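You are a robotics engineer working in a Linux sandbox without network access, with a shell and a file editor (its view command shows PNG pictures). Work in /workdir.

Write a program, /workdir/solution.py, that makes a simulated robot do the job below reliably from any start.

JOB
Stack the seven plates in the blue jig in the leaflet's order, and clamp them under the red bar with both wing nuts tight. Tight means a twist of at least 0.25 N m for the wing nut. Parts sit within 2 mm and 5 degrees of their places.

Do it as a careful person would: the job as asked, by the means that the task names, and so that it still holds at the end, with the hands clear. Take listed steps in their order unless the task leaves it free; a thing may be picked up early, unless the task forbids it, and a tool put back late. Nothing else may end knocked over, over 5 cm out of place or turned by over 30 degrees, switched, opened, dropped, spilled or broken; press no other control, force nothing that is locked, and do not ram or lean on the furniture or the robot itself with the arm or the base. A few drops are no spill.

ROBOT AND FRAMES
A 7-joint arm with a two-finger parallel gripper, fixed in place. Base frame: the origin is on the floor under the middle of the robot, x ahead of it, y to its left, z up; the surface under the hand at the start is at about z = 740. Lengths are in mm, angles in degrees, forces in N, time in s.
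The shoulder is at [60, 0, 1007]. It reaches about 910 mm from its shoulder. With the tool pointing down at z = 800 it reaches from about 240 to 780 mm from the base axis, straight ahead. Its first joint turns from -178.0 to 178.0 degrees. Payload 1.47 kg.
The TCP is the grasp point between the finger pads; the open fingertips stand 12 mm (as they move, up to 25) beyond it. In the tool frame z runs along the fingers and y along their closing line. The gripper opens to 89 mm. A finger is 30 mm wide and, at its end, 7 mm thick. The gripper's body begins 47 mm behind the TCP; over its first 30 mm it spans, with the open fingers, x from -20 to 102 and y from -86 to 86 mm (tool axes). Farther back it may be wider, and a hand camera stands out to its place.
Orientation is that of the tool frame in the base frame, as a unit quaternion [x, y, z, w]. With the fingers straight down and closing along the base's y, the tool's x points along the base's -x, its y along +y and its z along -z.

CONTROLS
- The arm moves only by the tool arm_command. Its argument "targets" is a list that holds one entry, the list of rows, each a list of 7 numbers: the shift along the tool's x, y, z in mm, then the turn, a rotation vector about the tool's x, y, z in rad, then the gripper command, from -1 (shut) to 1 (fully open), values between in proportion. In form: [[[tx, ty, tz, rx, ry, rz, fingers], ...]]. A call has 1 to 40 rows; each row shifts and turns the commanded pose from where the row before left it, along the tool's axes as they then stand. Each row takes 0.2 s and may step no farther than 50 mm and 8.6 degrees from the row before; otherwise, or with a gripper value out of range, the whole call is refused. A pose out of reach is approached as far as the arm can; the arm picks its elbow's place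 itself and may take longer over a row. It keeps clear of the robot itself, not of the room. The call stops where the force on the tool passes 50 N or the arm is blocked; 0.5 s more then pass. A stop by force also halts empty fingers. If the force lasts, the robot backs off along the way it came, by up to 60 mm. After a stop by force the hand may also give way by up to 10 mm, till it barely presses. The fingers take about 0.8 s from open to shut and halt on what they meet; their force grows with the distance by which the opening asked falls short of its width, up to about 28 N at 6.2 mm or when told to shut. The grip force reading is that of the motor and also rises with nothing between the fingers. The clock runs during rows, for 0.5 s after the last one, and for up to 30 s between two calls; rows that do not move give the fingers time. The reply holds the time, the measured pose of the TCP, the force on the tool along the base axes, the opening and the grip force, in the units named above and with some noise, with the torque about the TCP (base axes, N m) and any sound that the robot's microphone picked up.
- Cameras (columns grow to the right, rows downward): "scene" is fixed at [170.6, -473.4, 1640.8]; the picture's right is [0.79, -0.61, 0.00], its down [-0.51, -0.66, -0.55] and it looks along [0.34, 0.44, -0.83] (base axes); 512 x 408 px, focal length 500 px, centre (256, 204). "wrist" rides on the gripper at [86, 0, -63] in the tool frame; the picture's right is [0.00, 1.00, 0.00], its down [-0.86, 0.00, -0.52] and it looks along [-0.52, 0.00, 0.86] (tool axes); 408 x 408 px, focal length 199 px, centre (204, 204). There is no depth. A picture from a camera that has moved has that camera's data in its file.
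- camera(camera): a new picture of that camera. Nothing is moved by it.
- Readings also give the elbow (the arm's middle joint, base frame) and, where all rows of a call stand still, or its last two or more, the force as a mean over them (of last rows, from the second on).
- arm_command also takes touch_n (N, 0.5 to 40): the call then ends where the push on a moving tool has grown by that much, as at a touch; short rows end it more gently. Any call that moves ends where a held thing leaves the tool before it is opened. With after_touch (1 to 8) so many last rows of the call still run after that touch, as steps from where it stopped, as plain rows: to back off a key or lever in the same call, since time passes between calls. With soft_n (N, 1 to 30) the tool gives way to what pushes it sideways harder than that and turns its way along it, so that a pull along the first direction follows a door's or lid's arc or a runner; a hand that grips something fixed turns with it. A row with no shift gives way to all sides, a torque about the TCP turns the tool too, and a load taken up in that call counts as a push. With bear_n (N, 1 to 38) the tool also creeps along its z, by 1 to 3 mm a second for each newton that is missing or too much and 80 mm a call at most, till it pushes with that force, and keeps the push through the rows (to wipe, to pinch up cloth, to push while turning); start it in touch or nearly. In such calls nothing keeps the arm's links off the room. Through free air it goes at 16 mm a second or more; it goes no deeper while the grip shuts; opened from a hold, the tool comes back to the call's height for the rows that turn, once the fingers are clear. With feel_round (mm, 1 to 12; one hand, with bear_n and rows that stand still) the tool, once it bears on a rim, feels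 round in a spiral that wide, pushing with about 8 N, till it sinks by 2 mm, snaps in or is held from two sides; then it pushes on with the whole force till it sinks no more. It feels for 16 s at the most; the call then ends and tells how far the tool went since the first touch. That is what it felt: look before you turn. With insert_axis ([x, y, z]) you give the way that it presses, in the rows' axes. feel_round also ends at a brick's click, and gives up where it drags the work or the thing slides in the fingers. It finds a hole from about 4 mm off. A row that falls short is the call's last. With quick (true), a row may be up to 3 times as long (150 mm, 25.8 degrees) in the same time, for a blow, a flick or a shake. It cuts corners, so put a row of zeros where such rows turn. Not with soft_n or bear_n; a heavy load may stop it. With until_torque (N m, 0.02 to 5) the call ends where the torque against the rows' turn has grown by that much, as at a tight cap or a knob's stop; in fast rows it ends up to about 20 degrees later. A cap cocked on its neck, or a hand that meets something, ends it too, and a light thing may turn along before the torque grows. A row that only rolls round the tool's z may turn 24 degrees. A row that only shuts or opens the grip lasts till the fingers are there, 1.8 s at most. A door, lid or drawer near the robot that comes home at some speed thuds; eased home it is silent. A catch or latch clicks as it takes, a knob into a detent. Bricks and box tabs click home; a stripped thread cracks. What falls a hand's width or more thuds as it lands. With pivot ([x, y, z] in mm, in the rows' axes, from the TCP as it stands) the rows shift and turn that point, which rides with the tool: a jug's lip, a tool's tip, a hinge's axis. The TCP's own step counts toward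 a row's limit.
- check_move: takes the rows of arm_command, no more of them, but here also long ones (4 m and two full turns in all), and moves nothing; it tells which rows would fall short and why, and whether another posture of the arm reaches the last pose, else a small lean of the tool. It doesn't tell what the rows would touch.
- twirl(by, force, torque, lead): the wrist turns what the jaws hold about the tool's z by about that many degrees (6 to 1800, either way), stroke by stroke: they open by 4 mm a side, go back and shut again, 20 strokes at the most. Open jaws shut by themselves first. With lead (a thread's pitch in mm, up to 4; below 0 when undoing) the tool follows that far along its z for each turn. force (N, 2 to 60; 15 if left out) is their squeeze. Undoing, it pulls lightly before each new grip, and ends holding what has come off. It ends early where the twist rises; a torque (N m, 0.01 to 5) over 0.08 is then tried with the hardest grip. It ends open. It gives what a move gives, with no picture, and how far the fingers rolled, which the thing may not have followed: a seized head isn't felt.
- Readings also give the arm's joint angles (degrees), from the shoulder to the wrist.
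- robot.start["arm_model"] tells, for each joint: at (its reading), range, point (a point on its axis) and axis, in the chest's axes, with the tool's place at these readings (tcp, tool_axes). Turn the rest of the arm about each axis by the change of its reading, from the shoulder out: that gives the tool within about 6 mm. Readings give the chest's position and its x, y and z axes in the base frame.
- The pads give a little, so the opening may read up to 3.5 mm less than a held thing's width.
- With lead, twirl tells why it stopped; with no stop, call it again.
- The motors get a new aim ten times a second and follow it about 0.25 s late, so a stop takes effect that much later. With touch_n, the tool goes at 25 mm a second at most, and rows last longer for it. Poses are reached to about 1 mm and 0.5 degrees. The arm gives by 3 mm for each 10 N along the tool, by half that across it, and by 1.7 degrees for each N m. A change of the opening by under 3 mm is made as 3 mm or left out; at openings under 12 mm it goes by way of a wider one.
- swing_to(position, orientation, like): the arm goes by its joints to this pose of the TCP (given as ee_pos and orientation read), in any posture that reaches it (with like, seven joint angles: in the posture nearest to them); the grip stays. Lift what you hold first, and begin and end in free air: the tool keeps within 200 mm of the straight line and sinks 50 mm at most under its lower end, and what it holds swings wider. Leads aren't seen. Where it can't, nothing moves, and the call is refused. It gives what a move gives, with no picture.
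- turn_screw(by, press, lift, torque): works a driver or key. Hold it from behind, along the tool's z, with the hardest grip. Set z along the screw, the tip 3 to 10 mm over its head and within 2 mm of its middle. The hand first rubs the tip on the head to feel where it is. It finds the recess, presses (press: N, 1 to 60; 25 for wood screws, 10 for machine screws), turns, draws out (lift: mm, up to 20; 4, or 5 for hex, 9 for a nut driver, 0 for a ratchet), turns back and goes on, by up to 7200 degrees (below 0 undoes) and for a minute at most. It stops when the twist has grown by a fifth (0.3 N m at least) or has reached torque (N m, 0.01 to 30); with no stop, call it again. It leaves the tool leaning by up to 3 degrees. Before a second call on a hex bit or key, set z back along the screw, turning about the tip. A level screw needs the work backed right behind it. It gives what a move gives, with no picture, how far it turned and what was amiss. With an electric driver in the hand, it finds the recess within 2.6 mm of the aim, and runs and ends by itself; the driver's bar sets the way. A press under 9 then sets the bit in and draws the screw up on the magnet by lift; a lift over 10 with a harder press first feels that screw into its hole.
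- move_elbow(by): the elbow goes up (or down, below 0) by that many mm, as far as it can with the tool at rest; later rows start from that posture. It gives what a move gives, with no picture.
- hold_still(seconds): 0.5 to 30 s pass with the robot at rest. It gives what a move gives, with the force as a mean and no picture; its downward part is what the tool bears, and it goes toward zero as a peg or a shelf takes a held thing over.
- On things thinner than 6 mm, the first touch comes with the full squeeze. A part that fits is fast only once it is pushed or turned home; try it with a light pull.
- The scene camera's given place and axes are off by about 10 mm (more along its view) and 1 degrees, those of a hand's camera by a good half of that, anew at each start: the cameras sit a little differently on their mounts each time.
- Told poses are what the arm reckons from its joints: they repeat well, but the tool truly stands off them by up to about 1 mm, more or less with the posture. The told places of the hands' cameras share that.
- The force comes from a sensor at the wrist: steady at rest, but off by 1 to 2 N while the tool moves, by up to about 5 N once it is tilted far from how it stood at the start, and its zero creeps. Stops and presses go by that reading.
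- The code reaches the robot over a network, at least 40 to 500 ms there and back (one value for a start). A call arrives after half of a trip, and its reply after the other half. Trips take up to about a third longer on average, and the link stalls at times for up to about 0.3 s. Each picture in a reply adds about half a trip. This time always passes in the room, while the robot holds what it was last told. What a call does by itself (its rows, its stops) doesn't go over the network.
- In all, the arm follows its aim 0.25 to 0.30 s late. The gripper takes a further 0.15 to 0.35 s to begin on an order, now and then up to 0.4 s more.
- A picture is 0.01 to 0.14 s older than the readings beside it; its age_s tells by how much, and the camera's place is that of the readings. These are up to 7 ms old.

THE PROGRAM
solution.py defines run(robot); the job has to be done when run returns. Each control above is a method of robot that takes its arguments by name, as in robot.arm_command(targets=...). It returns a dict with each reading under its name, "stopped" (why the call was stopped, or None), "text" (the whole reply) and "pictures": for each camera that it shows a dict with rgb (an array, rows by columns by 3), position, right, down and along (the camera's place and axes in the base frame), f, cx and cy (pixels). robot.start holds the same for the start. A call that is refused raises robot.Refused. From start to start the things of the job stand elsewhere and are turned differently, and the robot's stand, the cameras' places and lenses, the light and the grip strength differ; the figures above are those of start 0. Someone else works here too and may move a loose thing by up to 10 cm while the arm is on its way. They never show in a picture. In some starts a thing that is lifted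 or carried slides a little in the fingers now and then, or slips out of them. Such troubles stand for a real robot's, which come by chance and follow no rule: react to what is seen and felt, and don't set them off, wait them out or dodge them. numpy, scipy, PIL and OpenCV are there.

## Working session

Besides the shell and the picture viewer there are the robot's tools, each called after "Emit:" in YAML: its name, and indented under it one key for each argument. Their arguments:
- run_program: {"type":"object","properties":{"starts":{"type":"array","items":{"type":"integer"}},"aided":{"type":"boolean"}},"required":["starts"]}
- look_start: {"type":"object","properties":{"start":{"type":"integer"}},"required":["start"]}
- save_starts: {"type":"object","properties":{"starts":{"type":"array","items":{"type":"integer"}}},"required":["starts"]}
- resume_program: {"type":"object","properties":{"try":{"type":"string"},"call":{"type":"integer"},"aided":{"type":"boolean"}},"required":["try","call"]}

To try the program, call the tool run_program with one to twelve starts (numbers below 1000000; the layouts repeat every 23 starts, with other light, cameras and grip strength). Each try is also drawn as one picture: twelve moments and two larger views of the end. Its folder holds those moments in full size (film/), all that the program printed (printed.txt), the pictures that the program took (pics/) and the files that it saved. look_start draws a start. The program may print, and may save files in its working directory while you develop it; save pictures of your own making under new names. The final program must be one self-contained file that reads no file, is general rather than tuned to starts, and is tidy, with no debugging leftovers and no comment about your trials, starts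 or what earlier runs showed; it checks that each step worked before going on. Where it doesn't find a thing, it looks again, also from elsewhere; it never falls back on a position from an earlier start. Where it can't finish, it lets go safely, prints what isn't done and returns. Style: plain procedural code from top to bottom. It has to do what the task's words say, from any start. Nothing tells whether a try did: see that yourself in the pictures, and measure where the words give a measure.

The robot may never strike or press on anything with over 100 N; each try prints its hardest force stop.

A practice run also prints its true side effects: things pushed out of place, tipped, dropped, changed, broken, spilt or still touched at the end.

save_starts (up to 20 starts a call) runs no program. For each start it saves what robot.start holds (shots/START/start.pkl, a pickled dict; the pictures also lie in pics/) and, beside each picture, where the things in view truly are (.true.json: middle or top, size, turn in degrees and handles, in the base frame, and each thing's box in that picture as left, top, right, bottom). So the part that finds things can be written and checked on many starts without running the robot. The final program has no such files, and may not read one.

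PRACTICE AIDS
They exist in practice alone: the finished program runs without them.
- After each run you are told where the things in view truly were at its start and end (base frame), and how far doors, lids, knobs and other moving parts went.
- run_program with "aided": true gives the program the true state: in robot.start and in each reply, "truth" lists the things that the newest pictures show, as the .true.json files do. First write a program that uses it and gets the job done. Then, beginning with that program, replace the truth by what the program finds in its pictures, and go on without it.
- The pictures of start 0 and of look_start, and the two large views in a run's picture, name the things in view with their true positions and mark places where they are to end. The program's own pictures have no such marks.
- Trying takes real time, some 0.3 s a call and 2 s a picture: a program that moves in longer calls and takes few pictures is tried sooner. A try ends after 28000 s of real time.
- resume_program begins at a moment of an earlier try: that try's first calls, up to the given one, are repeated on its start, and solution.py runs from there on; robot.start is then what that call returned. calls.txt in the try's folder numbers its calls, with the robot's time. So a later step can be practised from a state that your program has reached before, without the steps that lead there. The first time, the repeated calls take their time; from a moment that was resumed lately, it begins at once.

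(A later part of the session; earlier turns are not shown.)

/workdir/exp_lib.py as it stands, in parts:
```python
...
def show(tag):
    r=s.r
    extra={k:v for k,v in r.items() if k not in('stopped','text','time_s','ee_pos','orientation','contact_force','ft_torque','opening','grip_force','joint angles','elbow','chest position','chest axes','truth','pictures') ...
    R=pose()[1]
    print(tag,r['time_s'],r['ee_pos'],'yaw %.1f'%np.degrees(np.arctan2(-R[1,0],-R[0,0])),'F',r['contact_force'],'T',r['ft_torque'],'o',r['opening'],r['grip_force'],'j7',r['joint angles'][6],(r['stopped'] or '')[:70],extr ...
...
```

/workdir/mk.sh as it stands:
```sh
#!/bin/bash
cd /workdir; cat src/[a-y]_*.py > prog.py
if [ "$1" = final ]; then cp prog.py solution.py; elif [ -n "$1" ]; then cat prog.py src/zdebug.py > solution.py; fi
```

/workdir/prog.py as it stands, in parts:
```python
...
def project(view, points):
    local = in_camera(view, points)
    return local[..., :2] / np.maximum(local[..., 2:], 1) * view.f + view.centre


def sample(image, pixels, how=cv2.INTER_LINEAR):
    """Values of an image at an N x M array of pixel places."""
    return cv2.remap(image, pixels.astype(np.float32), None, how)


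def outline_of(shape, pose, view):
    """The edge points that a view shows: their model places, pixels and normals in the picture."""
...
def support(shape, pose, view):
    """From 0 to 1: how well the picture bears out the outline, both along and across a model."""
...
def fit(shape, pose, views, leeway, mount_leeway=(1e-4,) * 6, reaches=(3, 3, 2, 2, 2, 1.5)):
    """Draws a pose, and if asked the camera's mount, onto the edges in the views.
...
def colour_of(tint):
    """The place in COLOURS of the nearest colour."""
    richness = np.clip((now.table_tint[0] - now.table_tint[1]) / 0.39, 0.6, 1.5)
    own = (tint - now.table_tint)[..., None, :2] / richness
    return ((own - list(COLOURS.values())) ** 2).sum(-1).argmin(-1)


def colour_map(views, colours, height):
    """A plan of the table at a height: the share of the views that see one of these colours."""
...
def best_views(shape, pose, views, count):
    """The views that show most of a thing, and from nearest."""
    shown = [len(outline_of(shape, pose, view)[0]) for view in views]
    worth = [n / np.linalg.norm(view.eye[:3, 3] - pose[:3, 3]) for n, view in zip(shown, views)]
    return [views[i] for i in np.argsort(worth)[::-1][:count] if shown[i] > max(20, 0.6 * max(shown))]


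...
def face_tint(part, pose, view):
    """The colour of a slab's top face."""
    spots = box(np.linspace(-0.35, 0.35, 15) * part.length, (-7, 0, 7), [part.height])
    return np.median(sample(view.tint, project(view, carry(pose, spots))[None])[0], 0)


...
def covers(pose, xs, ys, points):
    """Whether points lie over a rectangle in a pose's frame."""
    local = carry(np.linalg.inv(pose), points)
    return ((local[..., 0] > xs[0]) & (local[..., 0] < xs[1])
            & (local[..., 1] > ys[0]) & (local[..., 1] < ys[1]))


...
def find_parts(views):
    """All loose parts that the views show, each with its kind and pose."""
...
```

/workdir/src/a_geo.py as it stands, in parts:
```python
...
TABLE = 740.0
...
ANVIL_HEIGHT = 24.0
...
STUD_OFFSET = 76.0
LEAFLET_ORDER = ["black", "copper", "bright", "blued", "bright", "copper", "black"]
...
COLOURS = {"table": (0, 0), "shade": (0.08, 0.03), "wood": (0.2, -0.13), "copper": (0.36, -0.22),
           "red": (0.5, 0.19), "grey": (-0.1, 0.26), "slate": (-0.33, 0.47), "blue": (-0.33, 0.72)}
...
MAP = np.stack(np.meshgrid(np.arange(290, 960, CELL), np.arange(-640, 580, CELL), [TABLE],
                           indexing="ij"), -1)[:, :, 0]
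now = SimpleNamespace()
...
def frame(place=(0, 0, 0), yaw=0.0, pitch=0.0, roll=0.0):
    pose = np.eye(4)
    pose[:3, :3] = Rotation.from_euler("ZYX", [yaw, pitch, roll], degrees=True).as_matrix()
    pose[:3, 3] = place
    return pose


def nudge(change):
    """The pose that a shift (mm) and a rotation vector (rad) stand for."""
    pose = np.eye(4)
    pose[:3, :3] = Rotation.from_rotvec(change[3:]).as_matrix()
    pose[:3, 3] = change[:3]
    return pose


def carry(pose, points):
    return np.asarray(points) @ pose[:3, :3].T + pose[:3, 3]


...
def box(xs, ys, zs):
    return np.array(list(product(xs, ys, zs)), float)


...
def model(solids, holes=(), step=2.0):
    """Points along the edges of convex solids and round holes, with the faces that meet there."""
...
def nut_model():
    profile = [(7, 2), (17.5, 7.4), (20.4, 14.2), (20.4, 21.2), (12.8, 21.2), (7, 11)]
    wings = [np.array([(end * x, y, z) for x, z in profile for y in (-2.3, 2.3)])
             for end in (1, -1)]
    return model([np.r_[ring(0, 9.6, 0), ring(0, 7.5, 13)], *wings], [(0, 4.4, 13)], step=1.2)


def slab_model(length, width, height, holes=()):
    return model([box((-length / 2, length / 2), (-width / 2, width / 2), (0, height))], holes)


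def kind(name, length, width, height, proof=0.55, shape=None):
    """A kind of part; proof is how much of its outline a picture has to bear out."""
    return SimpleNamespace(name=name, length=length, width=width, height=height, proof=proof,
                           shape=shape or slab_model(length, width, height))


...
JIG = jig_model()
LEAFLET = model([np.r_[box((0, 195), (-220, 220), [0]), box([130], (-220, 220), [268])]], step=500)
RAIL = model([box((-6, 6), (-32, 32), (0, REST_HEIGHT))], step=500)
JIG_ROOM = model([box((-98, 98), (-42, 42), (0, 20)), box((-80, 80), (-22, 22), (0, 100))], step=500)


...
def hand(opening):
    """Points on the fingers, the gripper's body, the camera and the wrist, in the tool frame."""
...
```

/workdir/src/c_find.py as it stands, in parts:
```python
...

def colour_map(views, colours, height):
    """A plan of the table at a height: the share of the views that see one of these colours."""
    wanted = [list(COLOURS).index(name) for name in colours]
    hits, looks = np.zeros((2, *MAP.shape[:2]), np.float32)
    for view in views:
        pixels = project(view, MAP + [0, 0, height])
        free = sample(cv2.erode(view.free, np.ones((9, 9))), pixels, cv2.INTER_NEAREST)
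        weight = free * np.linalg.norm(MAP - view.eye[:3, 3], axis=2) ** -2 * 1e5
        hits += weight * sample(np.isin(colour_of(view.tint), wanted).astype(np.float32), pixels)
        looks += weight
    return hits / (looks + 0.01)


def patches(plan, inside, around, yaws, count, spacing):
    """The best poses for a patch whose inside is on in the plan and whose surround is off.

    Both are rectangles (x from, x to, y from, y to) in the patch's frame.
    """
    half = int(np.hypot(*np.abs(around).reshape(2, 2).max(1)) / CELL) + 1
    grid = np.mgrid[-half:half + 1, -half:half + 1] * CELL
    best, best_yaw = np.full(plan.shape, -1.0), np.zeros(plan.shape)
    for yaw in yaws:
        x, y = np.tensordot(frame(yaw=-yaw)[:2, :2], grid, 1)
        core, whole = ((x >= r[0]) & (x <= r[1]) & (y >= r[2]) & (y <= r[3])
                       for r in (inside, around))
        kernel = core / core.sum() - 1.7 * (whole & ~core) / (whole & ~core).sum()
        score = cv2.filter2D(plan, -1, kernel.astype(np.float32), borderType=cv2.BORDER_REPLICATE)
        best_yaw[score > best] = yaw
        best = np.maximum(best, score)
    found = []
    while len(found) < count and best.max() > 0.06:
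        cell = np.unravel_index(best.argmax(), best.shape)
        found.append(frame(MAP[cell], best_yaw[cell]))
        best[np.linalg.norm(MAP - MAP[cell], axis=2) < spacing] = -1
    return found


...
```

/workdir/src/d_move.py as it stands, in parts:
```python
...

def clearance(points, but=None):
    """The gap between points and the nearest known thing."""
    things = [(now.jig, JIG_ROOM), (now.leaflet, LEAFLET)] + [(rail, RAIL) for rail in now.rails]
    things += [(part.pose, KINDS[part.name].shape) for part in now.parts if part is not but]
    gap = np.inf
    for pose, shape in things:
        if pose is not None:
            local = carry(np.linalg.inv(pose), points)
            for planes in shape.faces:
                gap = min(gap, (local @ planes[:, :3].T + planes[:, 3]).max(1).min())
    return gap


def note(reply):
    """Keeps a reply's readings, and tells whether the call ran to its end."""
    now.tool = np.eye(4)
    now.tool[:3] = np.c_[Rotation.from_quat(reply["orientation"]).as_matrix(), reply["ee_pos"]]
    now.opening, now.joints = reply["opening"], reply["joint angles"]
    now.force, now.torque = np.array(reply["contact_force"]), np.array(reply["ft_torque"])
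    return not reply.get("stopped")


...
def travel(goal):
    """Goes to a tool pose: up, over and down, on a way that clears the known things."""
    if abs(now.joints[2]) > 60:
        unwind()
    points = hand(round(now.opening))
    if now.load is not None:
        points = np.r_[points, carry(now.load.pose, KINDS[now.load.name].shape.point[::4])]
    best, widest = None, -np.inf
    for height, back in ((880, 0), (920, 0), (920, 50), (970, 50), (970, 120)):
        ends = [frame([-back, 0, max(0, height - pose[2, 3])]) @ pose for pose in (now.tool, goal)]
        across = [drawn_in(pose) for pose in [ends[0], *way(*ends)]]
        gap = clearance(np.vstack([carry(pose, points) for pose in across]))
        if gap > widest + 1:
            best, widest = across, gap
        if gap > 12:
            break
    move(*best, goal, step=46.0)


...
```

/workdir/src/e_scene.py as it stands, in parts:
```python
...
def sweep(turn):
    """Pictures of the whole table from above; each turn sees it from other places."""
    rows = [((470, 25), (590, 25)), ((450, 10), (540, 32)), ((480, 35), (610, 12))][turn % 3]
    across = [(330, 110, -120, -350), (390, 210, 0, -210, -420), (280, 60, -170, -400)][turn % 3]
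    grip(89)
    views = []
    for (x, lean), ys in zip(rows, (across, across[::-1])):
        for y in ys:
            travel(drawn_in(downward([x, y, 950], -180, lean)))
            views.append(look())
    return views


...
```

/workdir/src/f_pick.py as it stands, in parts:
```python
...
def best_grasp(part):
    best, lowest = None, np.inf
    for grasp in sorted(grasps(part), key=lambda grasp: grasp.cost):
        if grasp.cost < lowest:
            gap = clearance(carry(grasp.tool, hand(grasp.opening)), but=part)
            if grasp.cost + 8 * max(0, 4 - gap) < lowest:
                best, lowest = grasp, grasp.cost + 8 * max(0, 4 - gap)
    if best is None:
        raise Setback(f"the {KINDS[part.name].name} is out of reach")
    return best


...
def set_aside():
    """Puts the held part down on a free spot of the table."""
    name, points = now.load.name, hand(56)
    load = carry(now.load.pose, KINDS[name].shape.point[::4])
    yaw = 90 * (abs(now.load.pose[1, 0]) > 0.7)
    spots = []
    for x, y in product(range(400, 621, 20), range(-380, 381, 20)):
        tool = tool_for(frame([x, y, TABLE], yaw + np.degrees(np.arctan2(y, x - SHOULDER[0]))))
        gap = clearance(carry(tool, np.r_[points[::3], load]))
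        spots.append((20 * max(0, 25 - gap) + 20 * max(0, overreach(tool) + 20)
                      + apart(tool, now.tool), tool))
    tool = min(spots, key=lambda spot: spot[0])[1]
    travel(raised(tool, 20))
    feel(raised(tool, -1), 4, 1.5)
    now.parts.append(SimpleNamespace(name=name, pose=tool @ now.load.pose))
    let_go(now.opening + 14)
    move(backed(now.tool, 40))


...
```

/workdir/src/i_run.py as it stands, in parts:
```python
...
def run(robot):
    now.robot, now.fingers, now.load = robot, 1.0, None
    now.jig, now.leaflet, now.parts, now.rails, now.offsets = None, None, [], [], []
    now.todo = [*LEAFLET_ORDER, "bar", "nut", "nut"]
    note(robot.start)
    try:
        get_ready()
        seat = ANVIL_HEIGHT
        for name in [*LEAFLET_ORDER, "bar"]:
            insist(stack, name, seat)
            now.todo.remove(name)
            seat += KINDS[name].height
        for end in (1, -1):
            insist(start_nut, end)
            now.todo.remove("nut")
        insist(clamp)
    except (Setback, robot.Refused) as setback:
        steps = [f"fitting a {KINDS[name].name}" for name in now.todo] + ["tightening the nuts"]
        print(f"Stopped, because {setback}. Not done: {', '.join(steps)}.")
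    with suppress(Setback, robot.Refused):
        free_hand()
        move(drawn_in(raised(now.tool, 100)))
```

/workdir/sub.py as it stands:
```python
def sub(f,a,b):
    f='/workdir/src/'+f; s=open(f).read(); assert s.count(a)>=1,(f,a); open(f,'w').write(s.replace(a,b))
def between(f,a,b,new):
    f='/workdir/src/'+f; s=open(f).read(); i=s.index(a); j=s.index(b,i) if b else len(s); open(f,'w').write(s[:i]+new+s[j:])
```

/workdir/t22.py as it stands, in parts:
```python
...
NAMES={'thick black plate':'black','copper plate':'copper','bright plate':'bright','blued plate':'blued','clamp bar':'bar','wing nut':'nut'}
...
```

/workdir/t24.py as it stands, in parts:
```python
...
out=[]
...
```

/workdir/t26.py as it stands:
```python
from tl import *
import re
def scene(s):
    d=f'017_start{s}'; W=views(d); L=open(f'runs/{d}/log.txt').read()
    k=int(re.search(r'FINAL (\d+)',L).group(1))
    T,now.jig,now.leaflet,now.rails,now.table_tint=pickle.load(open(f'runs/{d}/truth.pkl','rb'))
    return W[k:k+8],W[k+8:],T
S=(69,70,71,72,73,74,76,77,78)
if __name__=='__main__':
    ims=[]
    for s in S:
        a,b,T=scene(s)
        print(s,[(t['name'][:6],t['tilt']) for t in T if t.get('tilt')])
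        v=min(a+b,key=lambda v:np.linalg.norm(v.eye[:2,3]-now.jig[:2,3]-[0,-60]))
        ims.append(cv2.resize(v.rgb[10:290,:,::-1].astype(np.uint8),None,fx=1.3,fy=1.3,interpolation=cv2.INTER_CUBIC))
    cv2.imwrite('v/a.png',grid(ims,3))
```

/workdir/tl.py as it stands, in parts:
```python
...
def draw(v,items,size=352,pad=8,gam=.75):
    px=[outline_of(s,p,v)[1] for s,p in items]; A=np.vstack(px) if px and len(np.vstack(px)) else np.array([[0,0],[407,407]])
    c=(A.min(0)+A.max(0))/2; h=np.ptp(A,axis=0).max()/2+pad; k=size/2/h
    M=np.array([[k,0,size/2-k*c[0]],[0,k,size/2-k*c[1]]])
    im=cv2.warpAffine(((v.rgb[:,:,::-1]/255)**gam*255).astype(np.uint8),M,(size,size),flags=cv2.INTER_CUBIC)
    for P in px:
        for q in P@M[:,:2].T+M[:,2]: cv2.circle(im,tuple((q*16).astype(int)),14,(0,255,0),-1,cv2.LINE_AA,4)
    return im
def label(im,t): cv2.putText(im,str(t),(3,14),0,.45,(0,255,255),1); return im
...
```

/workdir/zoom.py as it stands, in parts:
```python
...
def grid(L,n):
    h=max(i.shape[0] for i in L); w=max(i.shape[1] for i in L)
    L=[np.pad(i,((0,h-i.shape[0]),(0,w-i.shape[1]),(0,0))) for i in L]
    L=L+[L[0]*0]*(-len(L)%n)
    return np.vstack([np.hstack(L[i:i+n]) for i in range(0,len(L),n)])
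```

View /workdir/v/a.png

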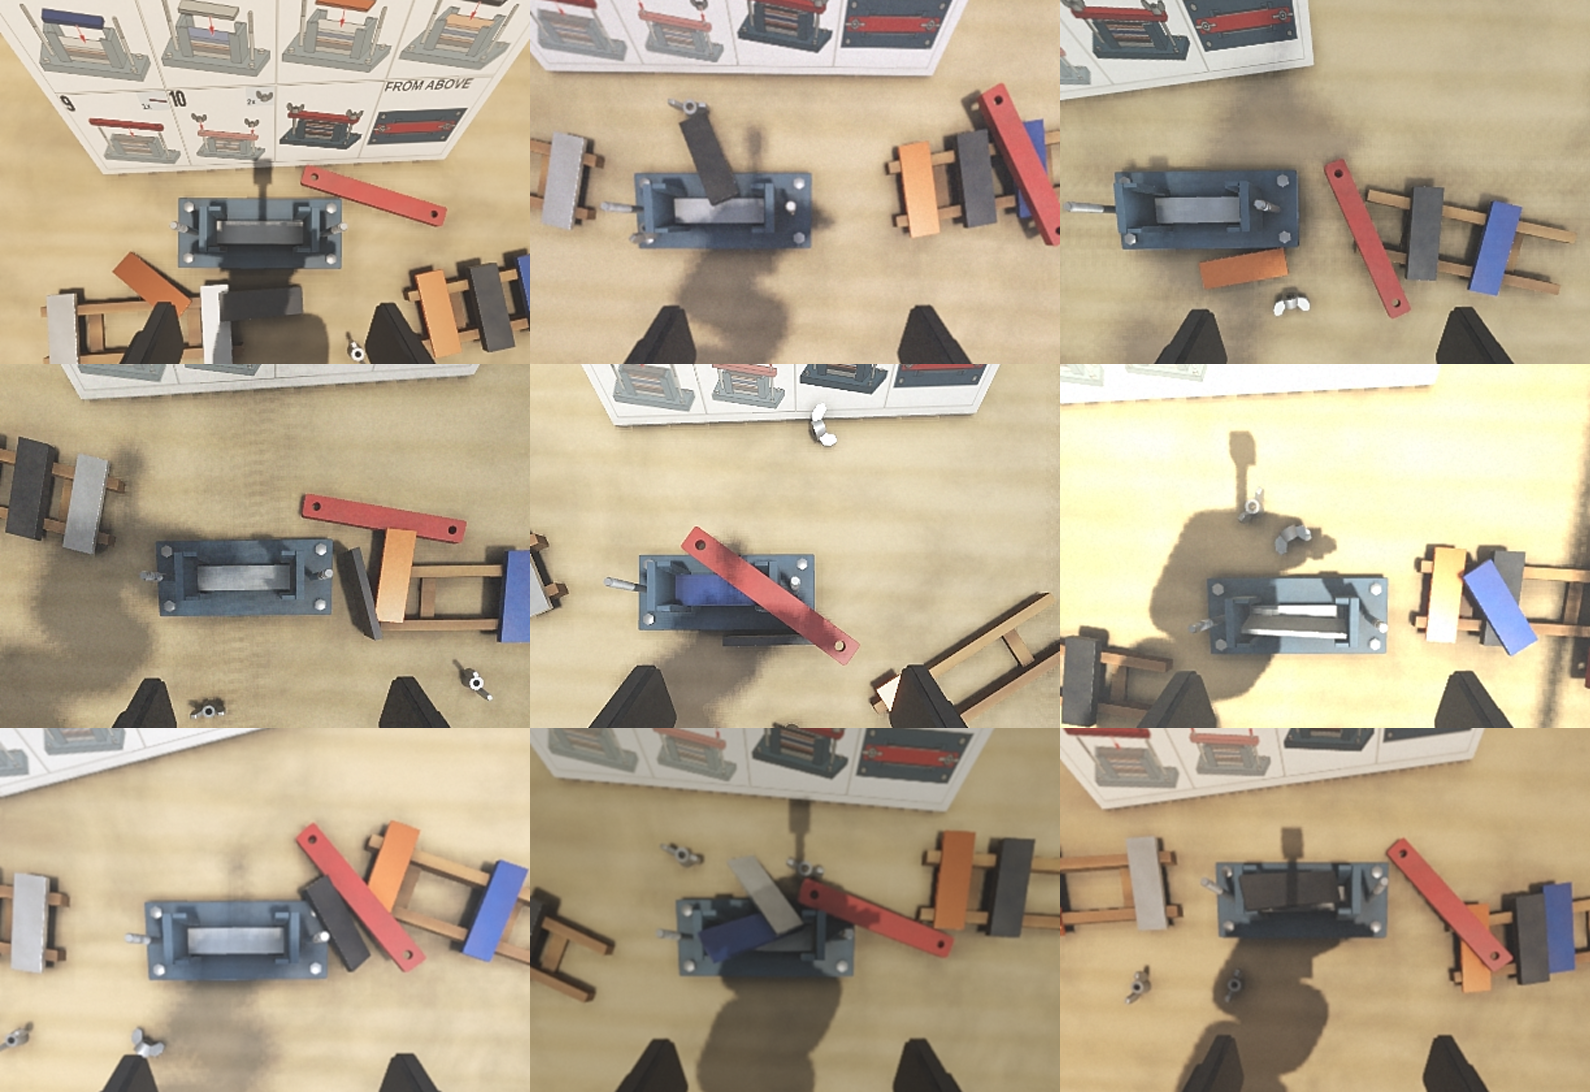

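```bash
cd /workdir && python3 - <<'E'
from sub import *
sub('e_scene.py',"[(330, 110, -120, -350), (390, 210, 0, -210, -420), (280, 60, -170, -400)]","[(280, 70, -140, -350), (290, 130, -40, -220, -400), (220, 20, -180, -380)]")
sub('a_geo.py','''JIG_ROOM = model([box((-98, 98), (-42, 42), (0, 20)), box((-80, 80), (-22, 22), (0, 100))], step=500)
''','''JIG_ROOM = model([box((-98, 98), (-42, 42), (0, 14)), box((39, 82), (-22, 22), (0, 94)),
                  box((-82, -39), (-22, 22), (0, 94))], step=500)
''')
between('d_move.py','def clearance(','def note(','''def gaps(points, jig=JIG_ROOM, but=None):
    """For each point, the gap to the nearest known thing; below 0 inside one."""
    things = [(now.leaflet, LEAFLET), (now.jig, jig), (now.jig, now.stack)]
    things += [(rail, RAIL) for rail in now.rails]
    things += [(part.pose, KINDS[part.name].shape) for part in now.parts if part is not but]
    gap = points[..., 2] - TABLE + 4
    for pose, shape in things:
        if pose is not None:
            local = carry(np.linalg.inv(pose), points)
            for planes in shape.faces:
                gap = np.minimum(gap, (local @ planes[:, :3].T + planes[:, 3]).max(-1))
    return gap


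''')
sub('d_move.py',"gap = clearance(np.vstack([carry(pose, points) for pose in across]))","gap = gaps(np.vstack([carry(pose, points) for pose in across])).min()")
sub('f_pick.py',"gap = clearance(carry(grasp.tool, hand(grasp.opening)), but=part)","gap = gaps(carry(grasp.tool, hand(grasp.opening)), but=part).min()")
sub('f_pick.py',"gap = clearance(carry(tool, np.r_[points[::3], load]))","gap = gaps(carry(tool, np.r_[points[::3], load])).min()")
open('src/e_tumbled.py','w').write('''
# ---------------------------------------------------------------- finding a part that has fallen

def likeness(part, poses, views, masks):
    """From 0 to 1, for many poses of a part's middle: how well edges and colour fit them."""
    shape, middle = part.shape, [0, 0, part.height / 2]
    some = np.linspace(0, len(shape.point) - 1, 90).astype(int)
    point, turn, place = shape.point[some] - middle, poses[:, :3, :3], poses[:, None, :3, 3]
    points, along = (vectors @ turn.transpose(0, 2, 1) for vectors in (point, shape.along[some]))
    inner = 0.7 * points[:, ::3] + place
    lengthwise = np.abs(shape.along[some, 0]) > 0.7
    total, looks = np.zeros((2, len(poses)))
    for view, mask in zip(views, masks):
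        seen = sample(view.free, project(view, place), cv2.INTER_NEAREST)[:, 0] > 0
        if seen.any():
            sight = (view.eye[:3, 3] - place[seen]) @ turn[seen] - point
            pixels = project(view, (points + place)[seen])
            shown = ((sight * shape.face_a[some]).sum(2) * (sight * shape.face_b[some]).sum(2) < 0)
            shown &= sample(view.free, pixels, cv2.INTER_NEAREST) > 0
            x, y = np.moveaxis(project(view, (points + along + place)[seen]) - pixels, 2, 0)
            grain = sample(cv2.GaussianBlur(view.grain, (0, 0), 1.0), pixels)
            edge = (grain[..., 0] * (y * y - x * x) - grain[..., 1] * 2 * x * y) / (x * x + y * y)
            edge = np.prod([0.1 + np.maximum(0, (edge * on).sum(1)) / (on.sum(1) + 1)
                            for on in (shown & lengthwise, shown & ~lengthwise)], 0) ** 0.5
            weight = shown.sum(1) * 1e3 / np.linalg.norm(sight[:, 0], axis=1) ** 2
            total[seen] += weight * edge * (0.2 + sample(mask, project(view, inner[seen])).mean(1))
            looks[seen] += weight
    return total / (looks + 0.2) * (gaps(inner, JIG) > 0).mean(1) ** 4 * (inner[..., 2] > TABLE).all(1)


def hunt(name, views, places):
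    """Shakes many random poses of a part, round these places, toward what the views show."""
    part, rng = KINDS[name], np.random.default_rng(len(views))
    wanted = [list(COLOURS).index(colour) for colour in part.colours]
    masks = [cv2.blur(np.isin(colour_of(view.tint), wanted).astype(np.float32), (3, 3))
             for view in views]
    poses = np.tile(np.eye(4), (12000, 1, 1))
    poses[:, :3, 3] = rng.choice(places, len(poses)) + rng.normal(0, 3, (len(poses), 3))
    angles = rng.uniform(-180, 180, (len(poses), 3)) * [1, 0.15, 1]
    poses[:, :3, :3] = Rotation.from_euler("ZYX", angles, degrees=True).as_matrix()
    poses = poses[np.argsort(-likeness(part, poses, views, masks))]
    reach = np.array([1, 1, 1, 3 / part.width, 2 / part.length, 2 / part.length])
    for count, size in zip(np.geomspace(400, 30, 30).astype(int), np.geomspace(5, 0.5, 30)):
        change = rng.normal(size=(10, count, 6)) * reach * size * (rng.random((10, count, 6)) < 0.6)
        change[0] = 0
        steps = np.tile(np.eye(4), (10 * count, 1, 1))
        steps[:, :3, 3] = change.reshape(-1, 6)[:, :3]
        steps[:, :3, :3] = Rotation.from_rotvec(change.reshape(-1, 6)[:, 3:]).as_matrix()
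        tries = poses[:count] @ steps.reshape(10, count, 4, 4)
        scores = likeness(part, tries.reshape(-1, 4, 4), views, masks).reshape(10, count)
        poses = tries[scores.argmax(0), np.arange(count)][np.argsort(-scores.max(0))]
    now.top=scores.max()
    return poses @ frame([0, 0, -part.height / 2])


def spots(name, views):
    """Points over the table that show a part's colour and belong to nothing known."""
    found = []
    for height in range(4, 90, 8):
        points = (MAP + [0, 0, height])[colour_map(views, KINDS[name].colours, height) > 0.45]
        points = points[(gaps(points, JIG) > 2) & ~covers(now.leaflet, (0, 400), (-230, 230), points)]
        found.append(points[covers(now.jig, (-520, 520), (-260, 340), points)])
    return np.vstack(found)
''')
between('a_geo.py','def kind(','JIG = ','''def kind(name, colours, length, width, height, proof=0.55, shape=None):
    """A kind of part; proof is how much of its outline a picture has to bear out."""
    return SimpleNamespace(name=name, colours=colours, length=length, width=width, height=height,
                           proof=proof, shape=shape or slab_model(length, width, height))


KINDS = {
    "black": kind("black plate", ["grey"], 100, 32, 9, 0.36),
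    "bright": kind("bright plate", ["grey"], 100, 32, 5),
    "copper": kind("copper plate", ["copper"], 100, 32, 4),
    "blued": kind("blued plate", ["blue"], 100, 32, 6),
    "bar": kind("red bar", ["red"], 180, 24, 10, 0.55,
                slab_model(180, 24, 10, [(STUD_OFFSET, 4.6, 10), (-STUD_OFFSET, 4.6, 10)])),
    "nut": kind("wing nut", ["grey"], 42, 19, 21, 0.3, nut_model()),
}
''')
sub('i_run.py','''    now.todo = [*''','''    now.stack = slab_model(100, 26, ANVIL_HEIGHT)
    now.todo = [*''')
E
./mk.sh; cat > t27.py <<'E'
from t26 import *
from t22 import NAMES
import sys,time
from multiprocessing import Pool
def job(s):
    a,b,T=scene(s); vs=a; now.todo=[*LEAFLET_ORDER,'bar','nut','nut']; now.stack=slab_model(100,26,24+5)
    now.parts=find_parts(vs); out=f'{s}:'; ims=[]
    for p in list(now.parts):
        c=carry(p.pose,[0,0,KINDS[p.name].height/2]); m=[t for t in T if t['name'] in NAMES and np.linalg.norm(c-t['centre'])<12]
        if m and (NAMES[m[0]['name']]!=p.name or np.linalg.norm(c-m[0]['centre'])>3 or 4<m[0]['tilt']<176): out+=f"\n   flat? {p.name} {c.round()} is {m[0]['name']} {m[0]['centre']} {m[0]['tilt']}"
        if not m: out+=f'\n   unlisted {p.name} {c.round()}'
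    missing=list(now.todo)
    for p in now.parts:
        if p.name in missing: missing.remove(p.name)
    for name in missing:
        t=time.process_time(); pl=spots(name,vs)
        if not len(pl): out+=f'\n   {name} no spots'; continue
        P=hunt(name,vs,pl); k=KINDS[name]; near=best_views(k.shape,P[0],vs,4)
        p=fit(k.shape,P[0],near,(3,3,3,10,5,5)); c=carry(p,[0,0,k.height/2]); sc=np.array([support(k.shape,p,v) for v in near])
        tr=min((t_ for t_ in T if NAMES.get(t_['name'])==name),key=lambda t_:np.linalg.norm(c-t_['centre']),default=dict(centre=[0,0,0],tilt=0))
        out+=f"\n   {name} n{len(pl)} {time.process_time()-t:.0f}s top {now.top:.2f} sup {sc} err {np.linalg.norm(c-tr['centre']):.1f} tilt {np.degrees(np.arccos(p[2,2])):.0f}/{tr['tilt']}"
        if near: ims.append(label(draw(near[0],[(k.shape,p)],size=200,pad=15),f'{s} {name}'))
    return out,ims
if __name__=='__main__':
    I=[]
    with Pool(2) as p:
        for s,ims in p.imap(job,[int(x) for x in sys.argv[1:]] or S): print(s); I+=ims
    cv2.imwrite('v/a.png',grid(I,7))
E
export OMP_NUM_THREADS=1 OPENBLAS_NUM_THREADS=1; timeout 570 python3 t27.py
```

```text
69:
   flat? copper [542. 138. 756.] is copper plate [541.0, 139.0, 752.0] 13
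   black n87385 12s top 0.71 sup [0.68 0.53 0.51 0.61] err 0.7 tilt 167/168
   nut n87385 12s top 0.43 sup [0. 0. 0. 0.] err 313.5 tilt 27/180
70:
   flat? bar [ 701. -363.  759.] is clamp bar [699.0, -363.0, 765.0] 0
   blued n2444 10s top 0.53 sup [0.11 0.  ] err 27.3 tilt 74/0
   black n67685 10s top 0.72 sup [0. 0.] err 118.9 tilt 120/15
   nut n67685 10s top 0.42 sup [0.] err 125.4 tilt 132/0
71:
   flat? bar [ 620. -164.  759.] is clamp bar [623.0, -163.0, 758.0] 9
   unlisted nut [544. -64. 751.]
72:
   black n64147 11s top 0.59 sup [0.32 0.73 0.42 0.34] err 60.0 tilt 178/0
73:
   flat? black [627.  85. 758.] is bright plate [627.0, 86.0, 756.0] 0
   flat? bright [ 463. -345.  756.] is copper plate [463.0, -344.0, 756.0] 0
   blued n4065 12s top 0.38 sup [0.41 0.31 0.45 0.23] err 22.1 tilt 27/0
   copper n7842 12s top 0.62 sup [0.84 0.8  0.83 0.87] err 2.9 tilt 173/0
   bar n10989 12s top 0.78 sup [0.86 0.85 0.78 0.83] err 0.9 tilt 1/0
   nut n57706 12s top 0.41 sup [0. 0.] err 92.7 tilt 156/83
74:
   flat? blued [ 615. -299.  757.] is blued plate [614.0, -301.0, 766.0] 0
   bright n228094 13s top 0.76 sup [0.86 0.8  0.78 0.78] err 1.6 tilt 1/0
   black n228094 13s top 0.56 sup [0. 0.] err 296.5 tilt 57/0
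   nut n228094 13s top 0.42 sup [0. 0. 0. 0.] err 109.2 tilt 170/102
   nut n228094 12s top 0.42 sup [0. 0. 0. 0.] err 109.2 tilt 170/102
76:
   copper n18356 10s top 0.74 sup [0.84 0.86 0.82 0.84] err 1.6 tilt 0/0
   black n59190 9s top 0.74 sup [0.59 0.62 0.59 0.74] err 0.9 tilt 159/25
   bar n14213 10s top 0.84 sup [0.8  0.88 0.79 0.76] err 1.0 tilt 12/168
   nut n59190 9s top 0.50 sup [0.51 0.52 0.5  0.58] err 1.9 tilt 100/102
77:
   unlisted bar [ 677. -212.  745.]
   blued n2208 10s top 0.42 sup [0.6  0.51 0.58 0.54] err 0.7 tilt 144/37
   bright n72046 10s top 0.82 sup [0.83 0.75 0.88 0.76] err 1.2 tilt 179/0
78:
   copper n10491 10s top 0.76 sup [0.75 0.77 0.81 0.8 ] err 0.4 tilt 179/0
   black n86501 10s top 0.62 sup [0. 0.] err 128.9 tilt 63/26
   bar n11525 10s top 0.82 sup [0.74 0.86 0.76 0.86] err 0.4 tilt 13/13
```

```bash
cd /workdir && cat > t28.py <<'E'
from t26 import *
a,b,T=scene(73)
p=frame([463,-344,754],32); k=KINDS['copper']; ims=[]
for v in best_views(k.shape,p,a+b,12):
    t=face_tint(k,p,v); print(any(v is x for x in a),(t-now.table_tint),list(COLOURS)[colour_of(t)],np.median(sample(v.rgb,project(v,carry(p,box((-20,0,20),[0],[4])))[None])[0],0))
print(now.table_tint)
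for s in (69,74,78,73):
    a,b,T=scene(s); now.parts=[]; now.stack=slab_model(100,26,29)
    pl=spots('black',a); im=np.zeros((335,610),np.float32); np.add.at(im,(((pl[:,0]-290)/2).astype(int),((pl[:,1]+640)/2).astype(int)),30)
    v=a[5]; cl=colour_of(v.tint); pal=np.array([(0,0,0),(60,60,60),(40,80,120),(0,128,255),(0,0,255),(255,255,255),(200,200,0),(255,0,0)],np.uint8)
    ims.append(np.hstack([cv2.cvtColor(im[::-1,::-1].clip(0,255).astype(np.uint8),cv2.COLOR_GRAY2BGR),pal[cl][:335],v.rgb[:335,:,::-1].astype(np.uint8)])[:290])
cv2.imwrite('v/a.png',np.vstack(ims))
E
python3 t28.py
```

```text
False [-0.04  0.12  0.26] grey [237.69 228.41 208.78]
False [ 0.35 -0.25 -0.29] copper [201.31 138.97  92.29]
True [-0.03  0.1   0.22] table [228.03 218.   197.3 ]
False [ 0.24 -0.19 -0.08] copper [228.44 170.05 118.23]
True [0.02 0.04 0.22] table [243.22 222.5  190.2 ]
True [ 0.06 -0.01  0.07] shade [218.25 192.25 157.41]
[ 0.09 -0.22  5.02]
```

View /workdir/v/a.png

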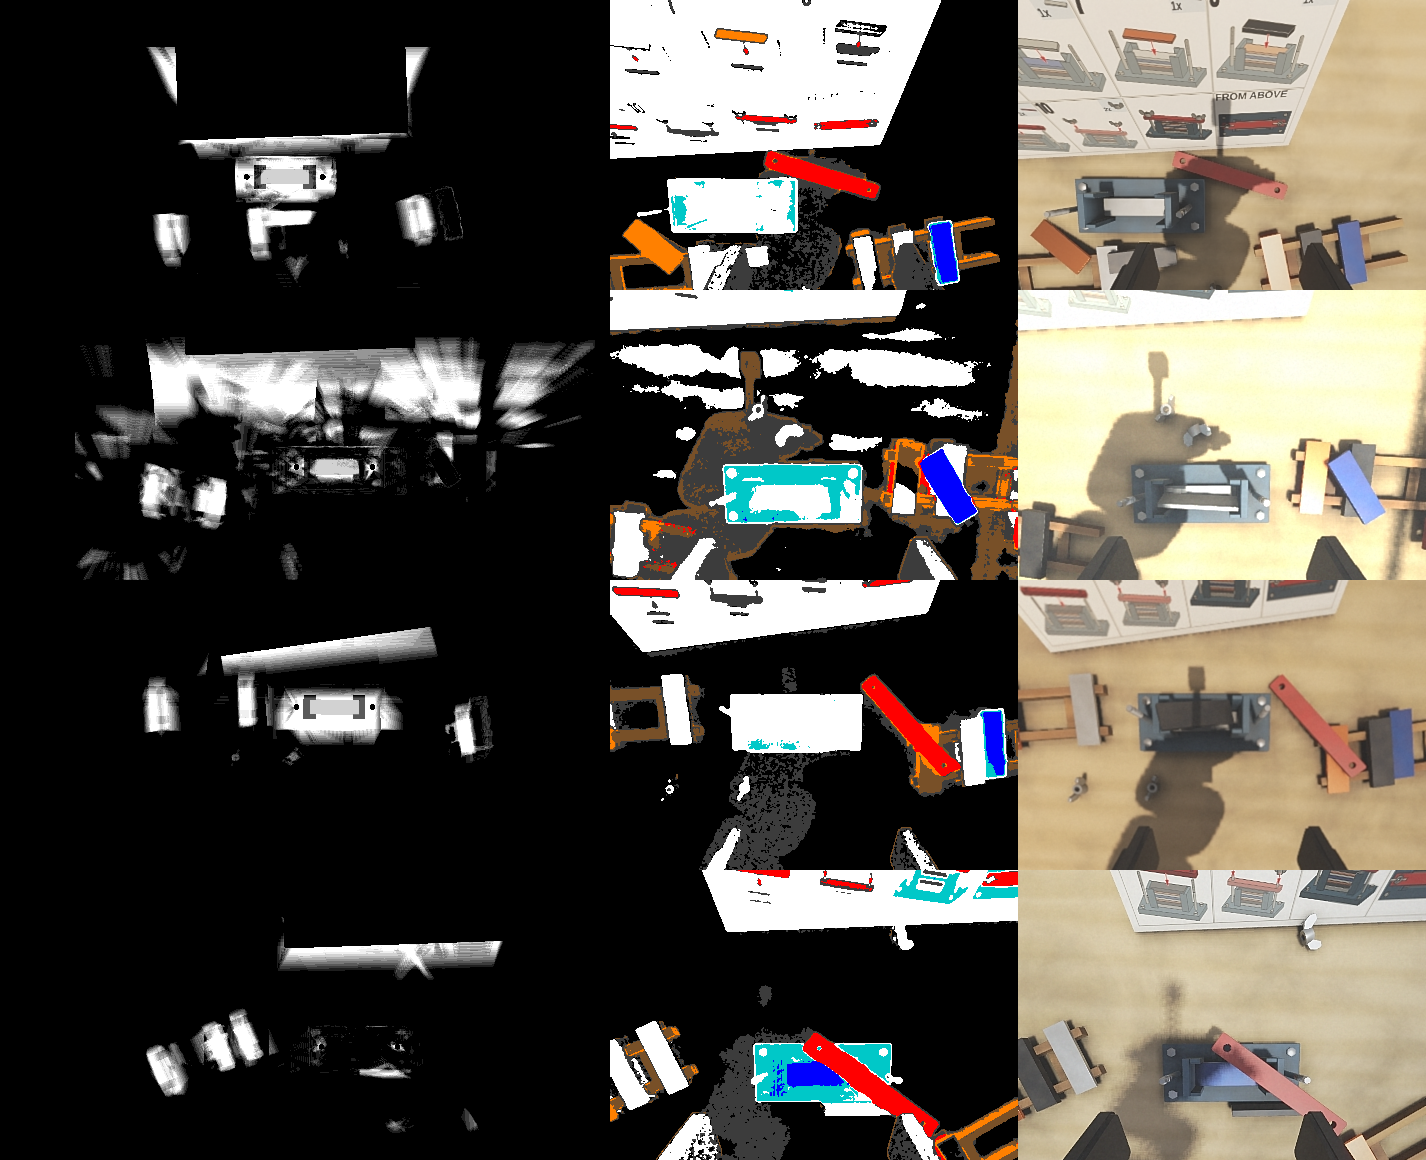

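```bash
cd /workdir && python3 - <<'E'
from sub import *
s=open('src/e_tumbled.py').read()
open('src/e_tumbled.py','w').write('''
# ---------------------------------------------------------------- finding a part that has fallen

def unexplained(view, part):
    """A copy of a view without the known things; its mask shows where the part may be."""
    hidden, known = np.zeros((2, *view.free.shape), np.uint8)
    for pose, shape in [(now.jig, JIG)] + [(p.pose, KINDS[p.name].shape) for p in now.parts]:
        for pixel in outline_of(shape, pose, view)[1]:
            cv2.circle(known, pixel.round().astype(int), 1, 1, -1)
    leaflet = project(view, carry(now.leaflet, LEAFLET.corners - [4, 0, 0])).clip(-9999, 9999)
    cv2.fillConvexPoly(hidden, cv2.convexHull(leaflet.astype(np.int32)), 1)
    grain = view.grain * ((known | hidden) == 0)[..., None]
    busy = cv2.dilate(cv2.blur(np.linalg.norm(grain, axis=2) * view.free, (3, 3)), np.ones((25, 25)))
    mask = cv2.blur(shows(view, part.colours), (3, 3)) * (busy > 0.55) * (hidden == 0)
    return SimpleNamespace(**{**vars(view), "grain": cv2.GaussianBlur(grain, (0, 0), 0.9),
                              "mask": mask})


def likeness(part, poses, views):
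    """From 0 to 1, for many poses of a part's middle: how well edges and colour fit them."""
    shape = part.shape
    some = np.linspace(0, len(shape.point) - 1, 90).astype(int)
    point = shape.point[some] - [0, 0, part.height / 2]
    turn, place = poses[:, :3, :3], poses[:, None, :3, 3]
    points, along = (vectors @ turn.transpose(0, 2, 1) for vectors in (point, shape.along[some]))
    inner = 0.7 * points[:, ::3] + place
    lengthwise = np.abs(shape.along[some, 0]) > 0.7
    total, looks = np.zeros((2, len(poses)))
    for view in views:
        seen = sample(view.free, project(view, place), cv2.INTER_NEAREST)[:, 0] > 0
        if seen.any():
            sight = (view.eye[:3, 3] - place[seen]) @ turn[seen] - point
            pixels = project(view, (points + place)[seen])
            shown = (sight * shape.face_a[some]).sum(2) * (sight * shape.face_b[some]).sum(2) < 0
            shown &= sample(view.free, pixels, cv2.INTER_NEAREST) > 0
            x, y = np.moveaxis(project(view, (points + along + place)[seen]) - pixels, 2, 0)
            grain = sample(view.grain, pixels)
            edge = (grain[..., 0] * (y * y - x * x) - grain[..., 1] * 2 * x * y) / (x * x + y * y)
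            edge = np.prod([0.1 + np.maximum(0, (edge * on).sum(1)) / (on.sum(1) + 1)
                            for on in (shown & lengthwise, shown & ~lengthwise)], 0) ** 0.5
            colour = sample(view.mask, project(view, inner[seen])).mean(1)
            weight = shown.sum(1) * 1e3 / (sight[:, 0] ** 2).sum(1)
            total[seen] += weight * edge * (0.2 + colour)
            looks[seen] += weight
    room = (gaps(inner, JIG) > 0).mean(1) * (inner[..., 2] > TABLE).all(1)
    return total / (looks + 0.2) * room ** 4


def hunt(part, views, places):
    """Shakes many random poses of a part, round these places, toward what the views show."""
    rng = np.random.default_rng(len(places))
    poses = np.tile(np.eye(4), (12000, 1, 1))
    poses[:, :3, 3] = rng.choice(places, len(poses)) + rng.normal(0, 3, (len(poses), 3))
    angles = rng.uniform(-180, 180, (len(poses), 3)) * [1, 0.15, 1]
    poses[:, :3, :3] = Rotation.from_euler("ZYX", angles, degrees=True).as_matrix()
    poses = poses[np.argsort(-likeness(part, poses, views))]
    reach = np.array([1, 1, 1, 3 / part.width, 2 / part.length, 2 / part.length])
    for count, size in zip(np.geomspace(400, 20, 30).astype(int), np.geomspace(5, 0.5, 30)):
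        change = rng.normal(size=(10 * count, 6)) * (rng.random((10 * count, 6)) < 0.6)
        change[:count] = 0
        tries = poses[:count] @ nudge(change * reach * size).reshape(10, count, 4, 4)
        scores = likeness(part, tries.reshape(-1, 4, 4), views).reshape(10, count)
        poses = tries[scores.argmax(0), np.arange(count)][np.argsort(-scores.max(0))]
    now.top=scores.max()
    return poses[0] @ frame([0, 0, -part.height / 2])


def spots(views):
    """Points over the table that lie in the views' masks and in nothing known."""
    found = []
    for height in range(4, 90, 8):
        points = (MAP + [0, 0, height])[plan_of(views, [view.mask for view in views], height) > 0.5]
        found.append(points[(gaps(points, JIG) > 2) & covers(now.jig, (-520, 520), (-260, 370), points)])
    return np.vstack(found)
''')
between('a_geo.py','def nudge','def carry','''def nudge(change):
    """The pose, or poses, that a shift (mm) and a rotation vector (rad) stand for."""
    pose = np.tile(np.eye(4), (*change.shape[:-1], 1, 1))
    pose[..., :3, :3] = Rotation.from_rotvec(change[..., 3:]).as_matrix()
    pose[..., :3, 3] = change[..., :3]
    return pose


''')
between('c_find.py','def colour_map','def patches','''def shows(view, colours):
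    """The mask of the pixels that have one of these colours."""
    wanted = [list(COLOURS).index(name) for name in colours]
    return np.isin(colour_of(view.tint), wanted).astype(np.float32)


def plan_of(views, masks, height):
    """A plan of the table at a height: the share of the views whose masks are on there."""
    hits, looks = np.zeros((2, *MAP.shape[:2]), np.float32)
    for view, mask in zip(views, masks):
        pixels = project(view, MAP + [0, 0, height])
        free = sample(cv2.erode(view.free, np.ones((9, 9))), pixels, cv2.INTER_NEAREST)
        weight = free * np.linalg.norm(MAP - view.eye[:3, 3], axis=2) ** -2 * 1e5
        hits += weight * sample(mask, pixels)
        looks += weight
    return hits / (looks + 0.01)


def colour_map(views, colours, height):
    return plan_of(views, [shows(view, colours) for view in views], height)


''')
s=open('t27.py').read()
i=s.index("        t=time.process_time()"); j=s.index("    return out,ims")
s=s[:i]+'''        t=time.process_time(); k=KINDS[name]; us=[unexplained(v,k) for v in vs]; pl=spots(us)
        for attempt in range(3):
          if not len(pl): out+=f'\\n   {name} no spots'; break
          P=hunt(k,us,pl); near=best_views(k.shape,P,vs,4)
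          p=fit(k.shape,P,near,(3,3,3,10,5,5)); c=carry(p,[0,0,k.height/2]); sc=np.array([support(k.shape,p,v) for v in near])
          tr=min((t_ for t_ in T if NAMES.get(t_['name'])==name),key=lambda t_:np.linalg.norm(c-t_['centre']),default=dict(centre=[0,0,0],tilt=0))
          out+=f"\\n   {name} n{len(pl)} top {now.top:.2f} sup {sc} err {np.linalg.norm(c-tr['centre']):.1f} tilt {np.degrees(np.arccos(p[2,2])):.0f}/{tr['tilt']}"
          if near: ims.append(label(draw(near[0],[(k.shape,p)],size=200,pad=15),f'{s} {name} {attempt}'))
          if len(sc) and sc.mean()>.48: now.parts.append(SimpleNamespace(name=name,pose=p)); break
          pl=pl[np.linalg.norm(pl[:,:2]-c[:2],axis=1)>30]
'''+s[j:]
s=s.replace("out+=f\"\\n   flat?","0 and f\"\\n   flat?").replace("grid(I,7)","grid(I,8)")
open('t27.py','w').write(s)
E
./mk.sh; export OMP_NUM_THREADS=1 OPENBLAS_NUM_THREADS=1; timeout 570 python3 t27.py
```

```text
69:
   black n52028 top 0.74 sup [0.69 0.67 0.53] err 0.7 tilt 167/168
   nut n50599 top 0.35 sup [0. 0. 0. 0.] err 204.1 tilt 129/0
   nut n45733 top 0.31 sup [0. 0. 0. 0.] err 211.3 tilt 36/180
   nut n44491 top 0.31 sup [0. 0. 0. 0.] err 166.8 tilt 121/180
70:
   blued n2160 top 0.51 sup [0.] err 78.2 tilt 101/0
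   blued n564 top 0.30 sup [0. 0.] err 29.8 tilt 76/0
   blued n149 top 0.30 sup [0. 0.] err 56.7 tilt 106/0
   black n31269 top 0.65 sup [0.62 0.62 0.71 0.54] err 1.2 tilt 165/15
   nut n29968 top 0.31 sup [0. 0.] err 340.4 tilt 126/22
   nut n29709 top 0.31 sup [0.37 0.35 0.17 0.23] err 1.8 tilt 28/22
   nut n28630 top 0.26 sup [0.3] err 382.1 tilt 149/22
71:
   unlisted nut [544. -64. 751.]
72:
   black n28019 top 0.48 sup [0.71 0.6  0.66 0.7 ] err 0.5 tilt 90/90
73:
   blued n2904 top 0.32 sup [0.21 0.  ] err 50.5 tilt 63/0
   blued n543 top 0.31 sup [0.   0.19 0.   0.  ] err 31.5 tilt 66/0
   blued n15 top 0.26 sup [0.13 0.   0.28 0.  ] err 50.3 tilt 95/0
   copper n5184 top 0.45 sup [0.] err 130.7 tilt 80/0
   copper n4970 top 0.27 sup [0.84 0.81 0.84 0.85] err 2.9 tilt 174/0
   bar n8940 top 0.75 sup [0.86 0.77 0.85 0.83] err 0.9 tilt 1/0
   nut n22669 top 0.34 sup [0. 0. 0.] err 111.6 tilt 140/0
   nut n21178 top 0.34 sup [0. 0. 0. 0.] err 122.3 tilt 143/0
   nut n20839 top 0.29 sup [0.2  0.27] err 9.3 tilt 46/83
74:
   bright n55738 top 0.58 sup [0.39 0.52 0.   0.31] err 6.6 tilt 73/72
   bright n51991 top 0.48 sup [0.   0.15] err 48.0 tilt 73/72
   bright n51765 top 0.47 sup [0.   0.   0.24 0.24] err 27.9 tilt 110/72
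   black n55738 top 0.51 sup [0.66 0.56 0.   0.16] err 219.4 tilt 109/0
   black n51975 top 0.43 sup [0.29] err 103.7 tilt 116/0
   black n50938 top 0.45 sup [0.47 0.   0.25] err 219.5 tilt 73/0
   nut n55738 top 0.43 sup [0.49 0.5  0.47 0.45] err 1.1 tilt 104/102
   nut n54488 top 0.39 sup [0. 0. 0. 0.] err 98.5 tilt 21/102
   nut n50876 top 0.38 sup [0. 0. 0. 0.] err 100.3 tilt 129/102
   nut n55738 top 0.43 sup [0.49 0.5  0.47 0.45] err 1.1 tilt 104/102
   nut n54488 top 0.39 sup [0. 0. 0. 0.] err 98.5 tilt 21/102
   nut n50876 top 0.38 sup [0. 0. 0. 0.] err 100.3 tilt 129/102
76:
   copper n13043 top 0.48 sup [0.43 0.59 0.28 0.32] err 1.1 tilt 1/0
   copper n8375 top 0.46 sup [0.55 0.  ] err 78.2 tilt 84/0
   copper n7431 top 0.34 sup [0.46 0.08] err 23.8 tilt 61/0
   black n28107 top 0.75 sup [0.59 0.62 0.59 0.74] err 0.9 tilt 159/25
   bar n10626 top 0.82 sup [0.8  0.88 0.79 0.76] err 1.0 tilt 12/168
   nut n26765 top 0.53 sup [0.52 0.51 0.5  0.59] err 1.8 tilt 100/102
77:
   unlisted bar [ 677. -212.  745.]
   blued n1985 top 0.39 sup [0.6  0.51 0.58 0.54] err 0.7 tilt 144/37
   bright n34747 top 0.62 sup [0.71 0.58 0.61 0.23] err 1.8 tilt 37/37
78:
   copper n7909 top 0.34 sup [0.63 0.61 0.6  0.56] err 0.8 tilt 180/0
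   black n44099 top 0.57 sup [0.62] err 380.3 tilt 91/26
   bar n8464 top 0.79 sup [0.74 0.86 0.76 0.86] err 0.4 tilt 13/13
```

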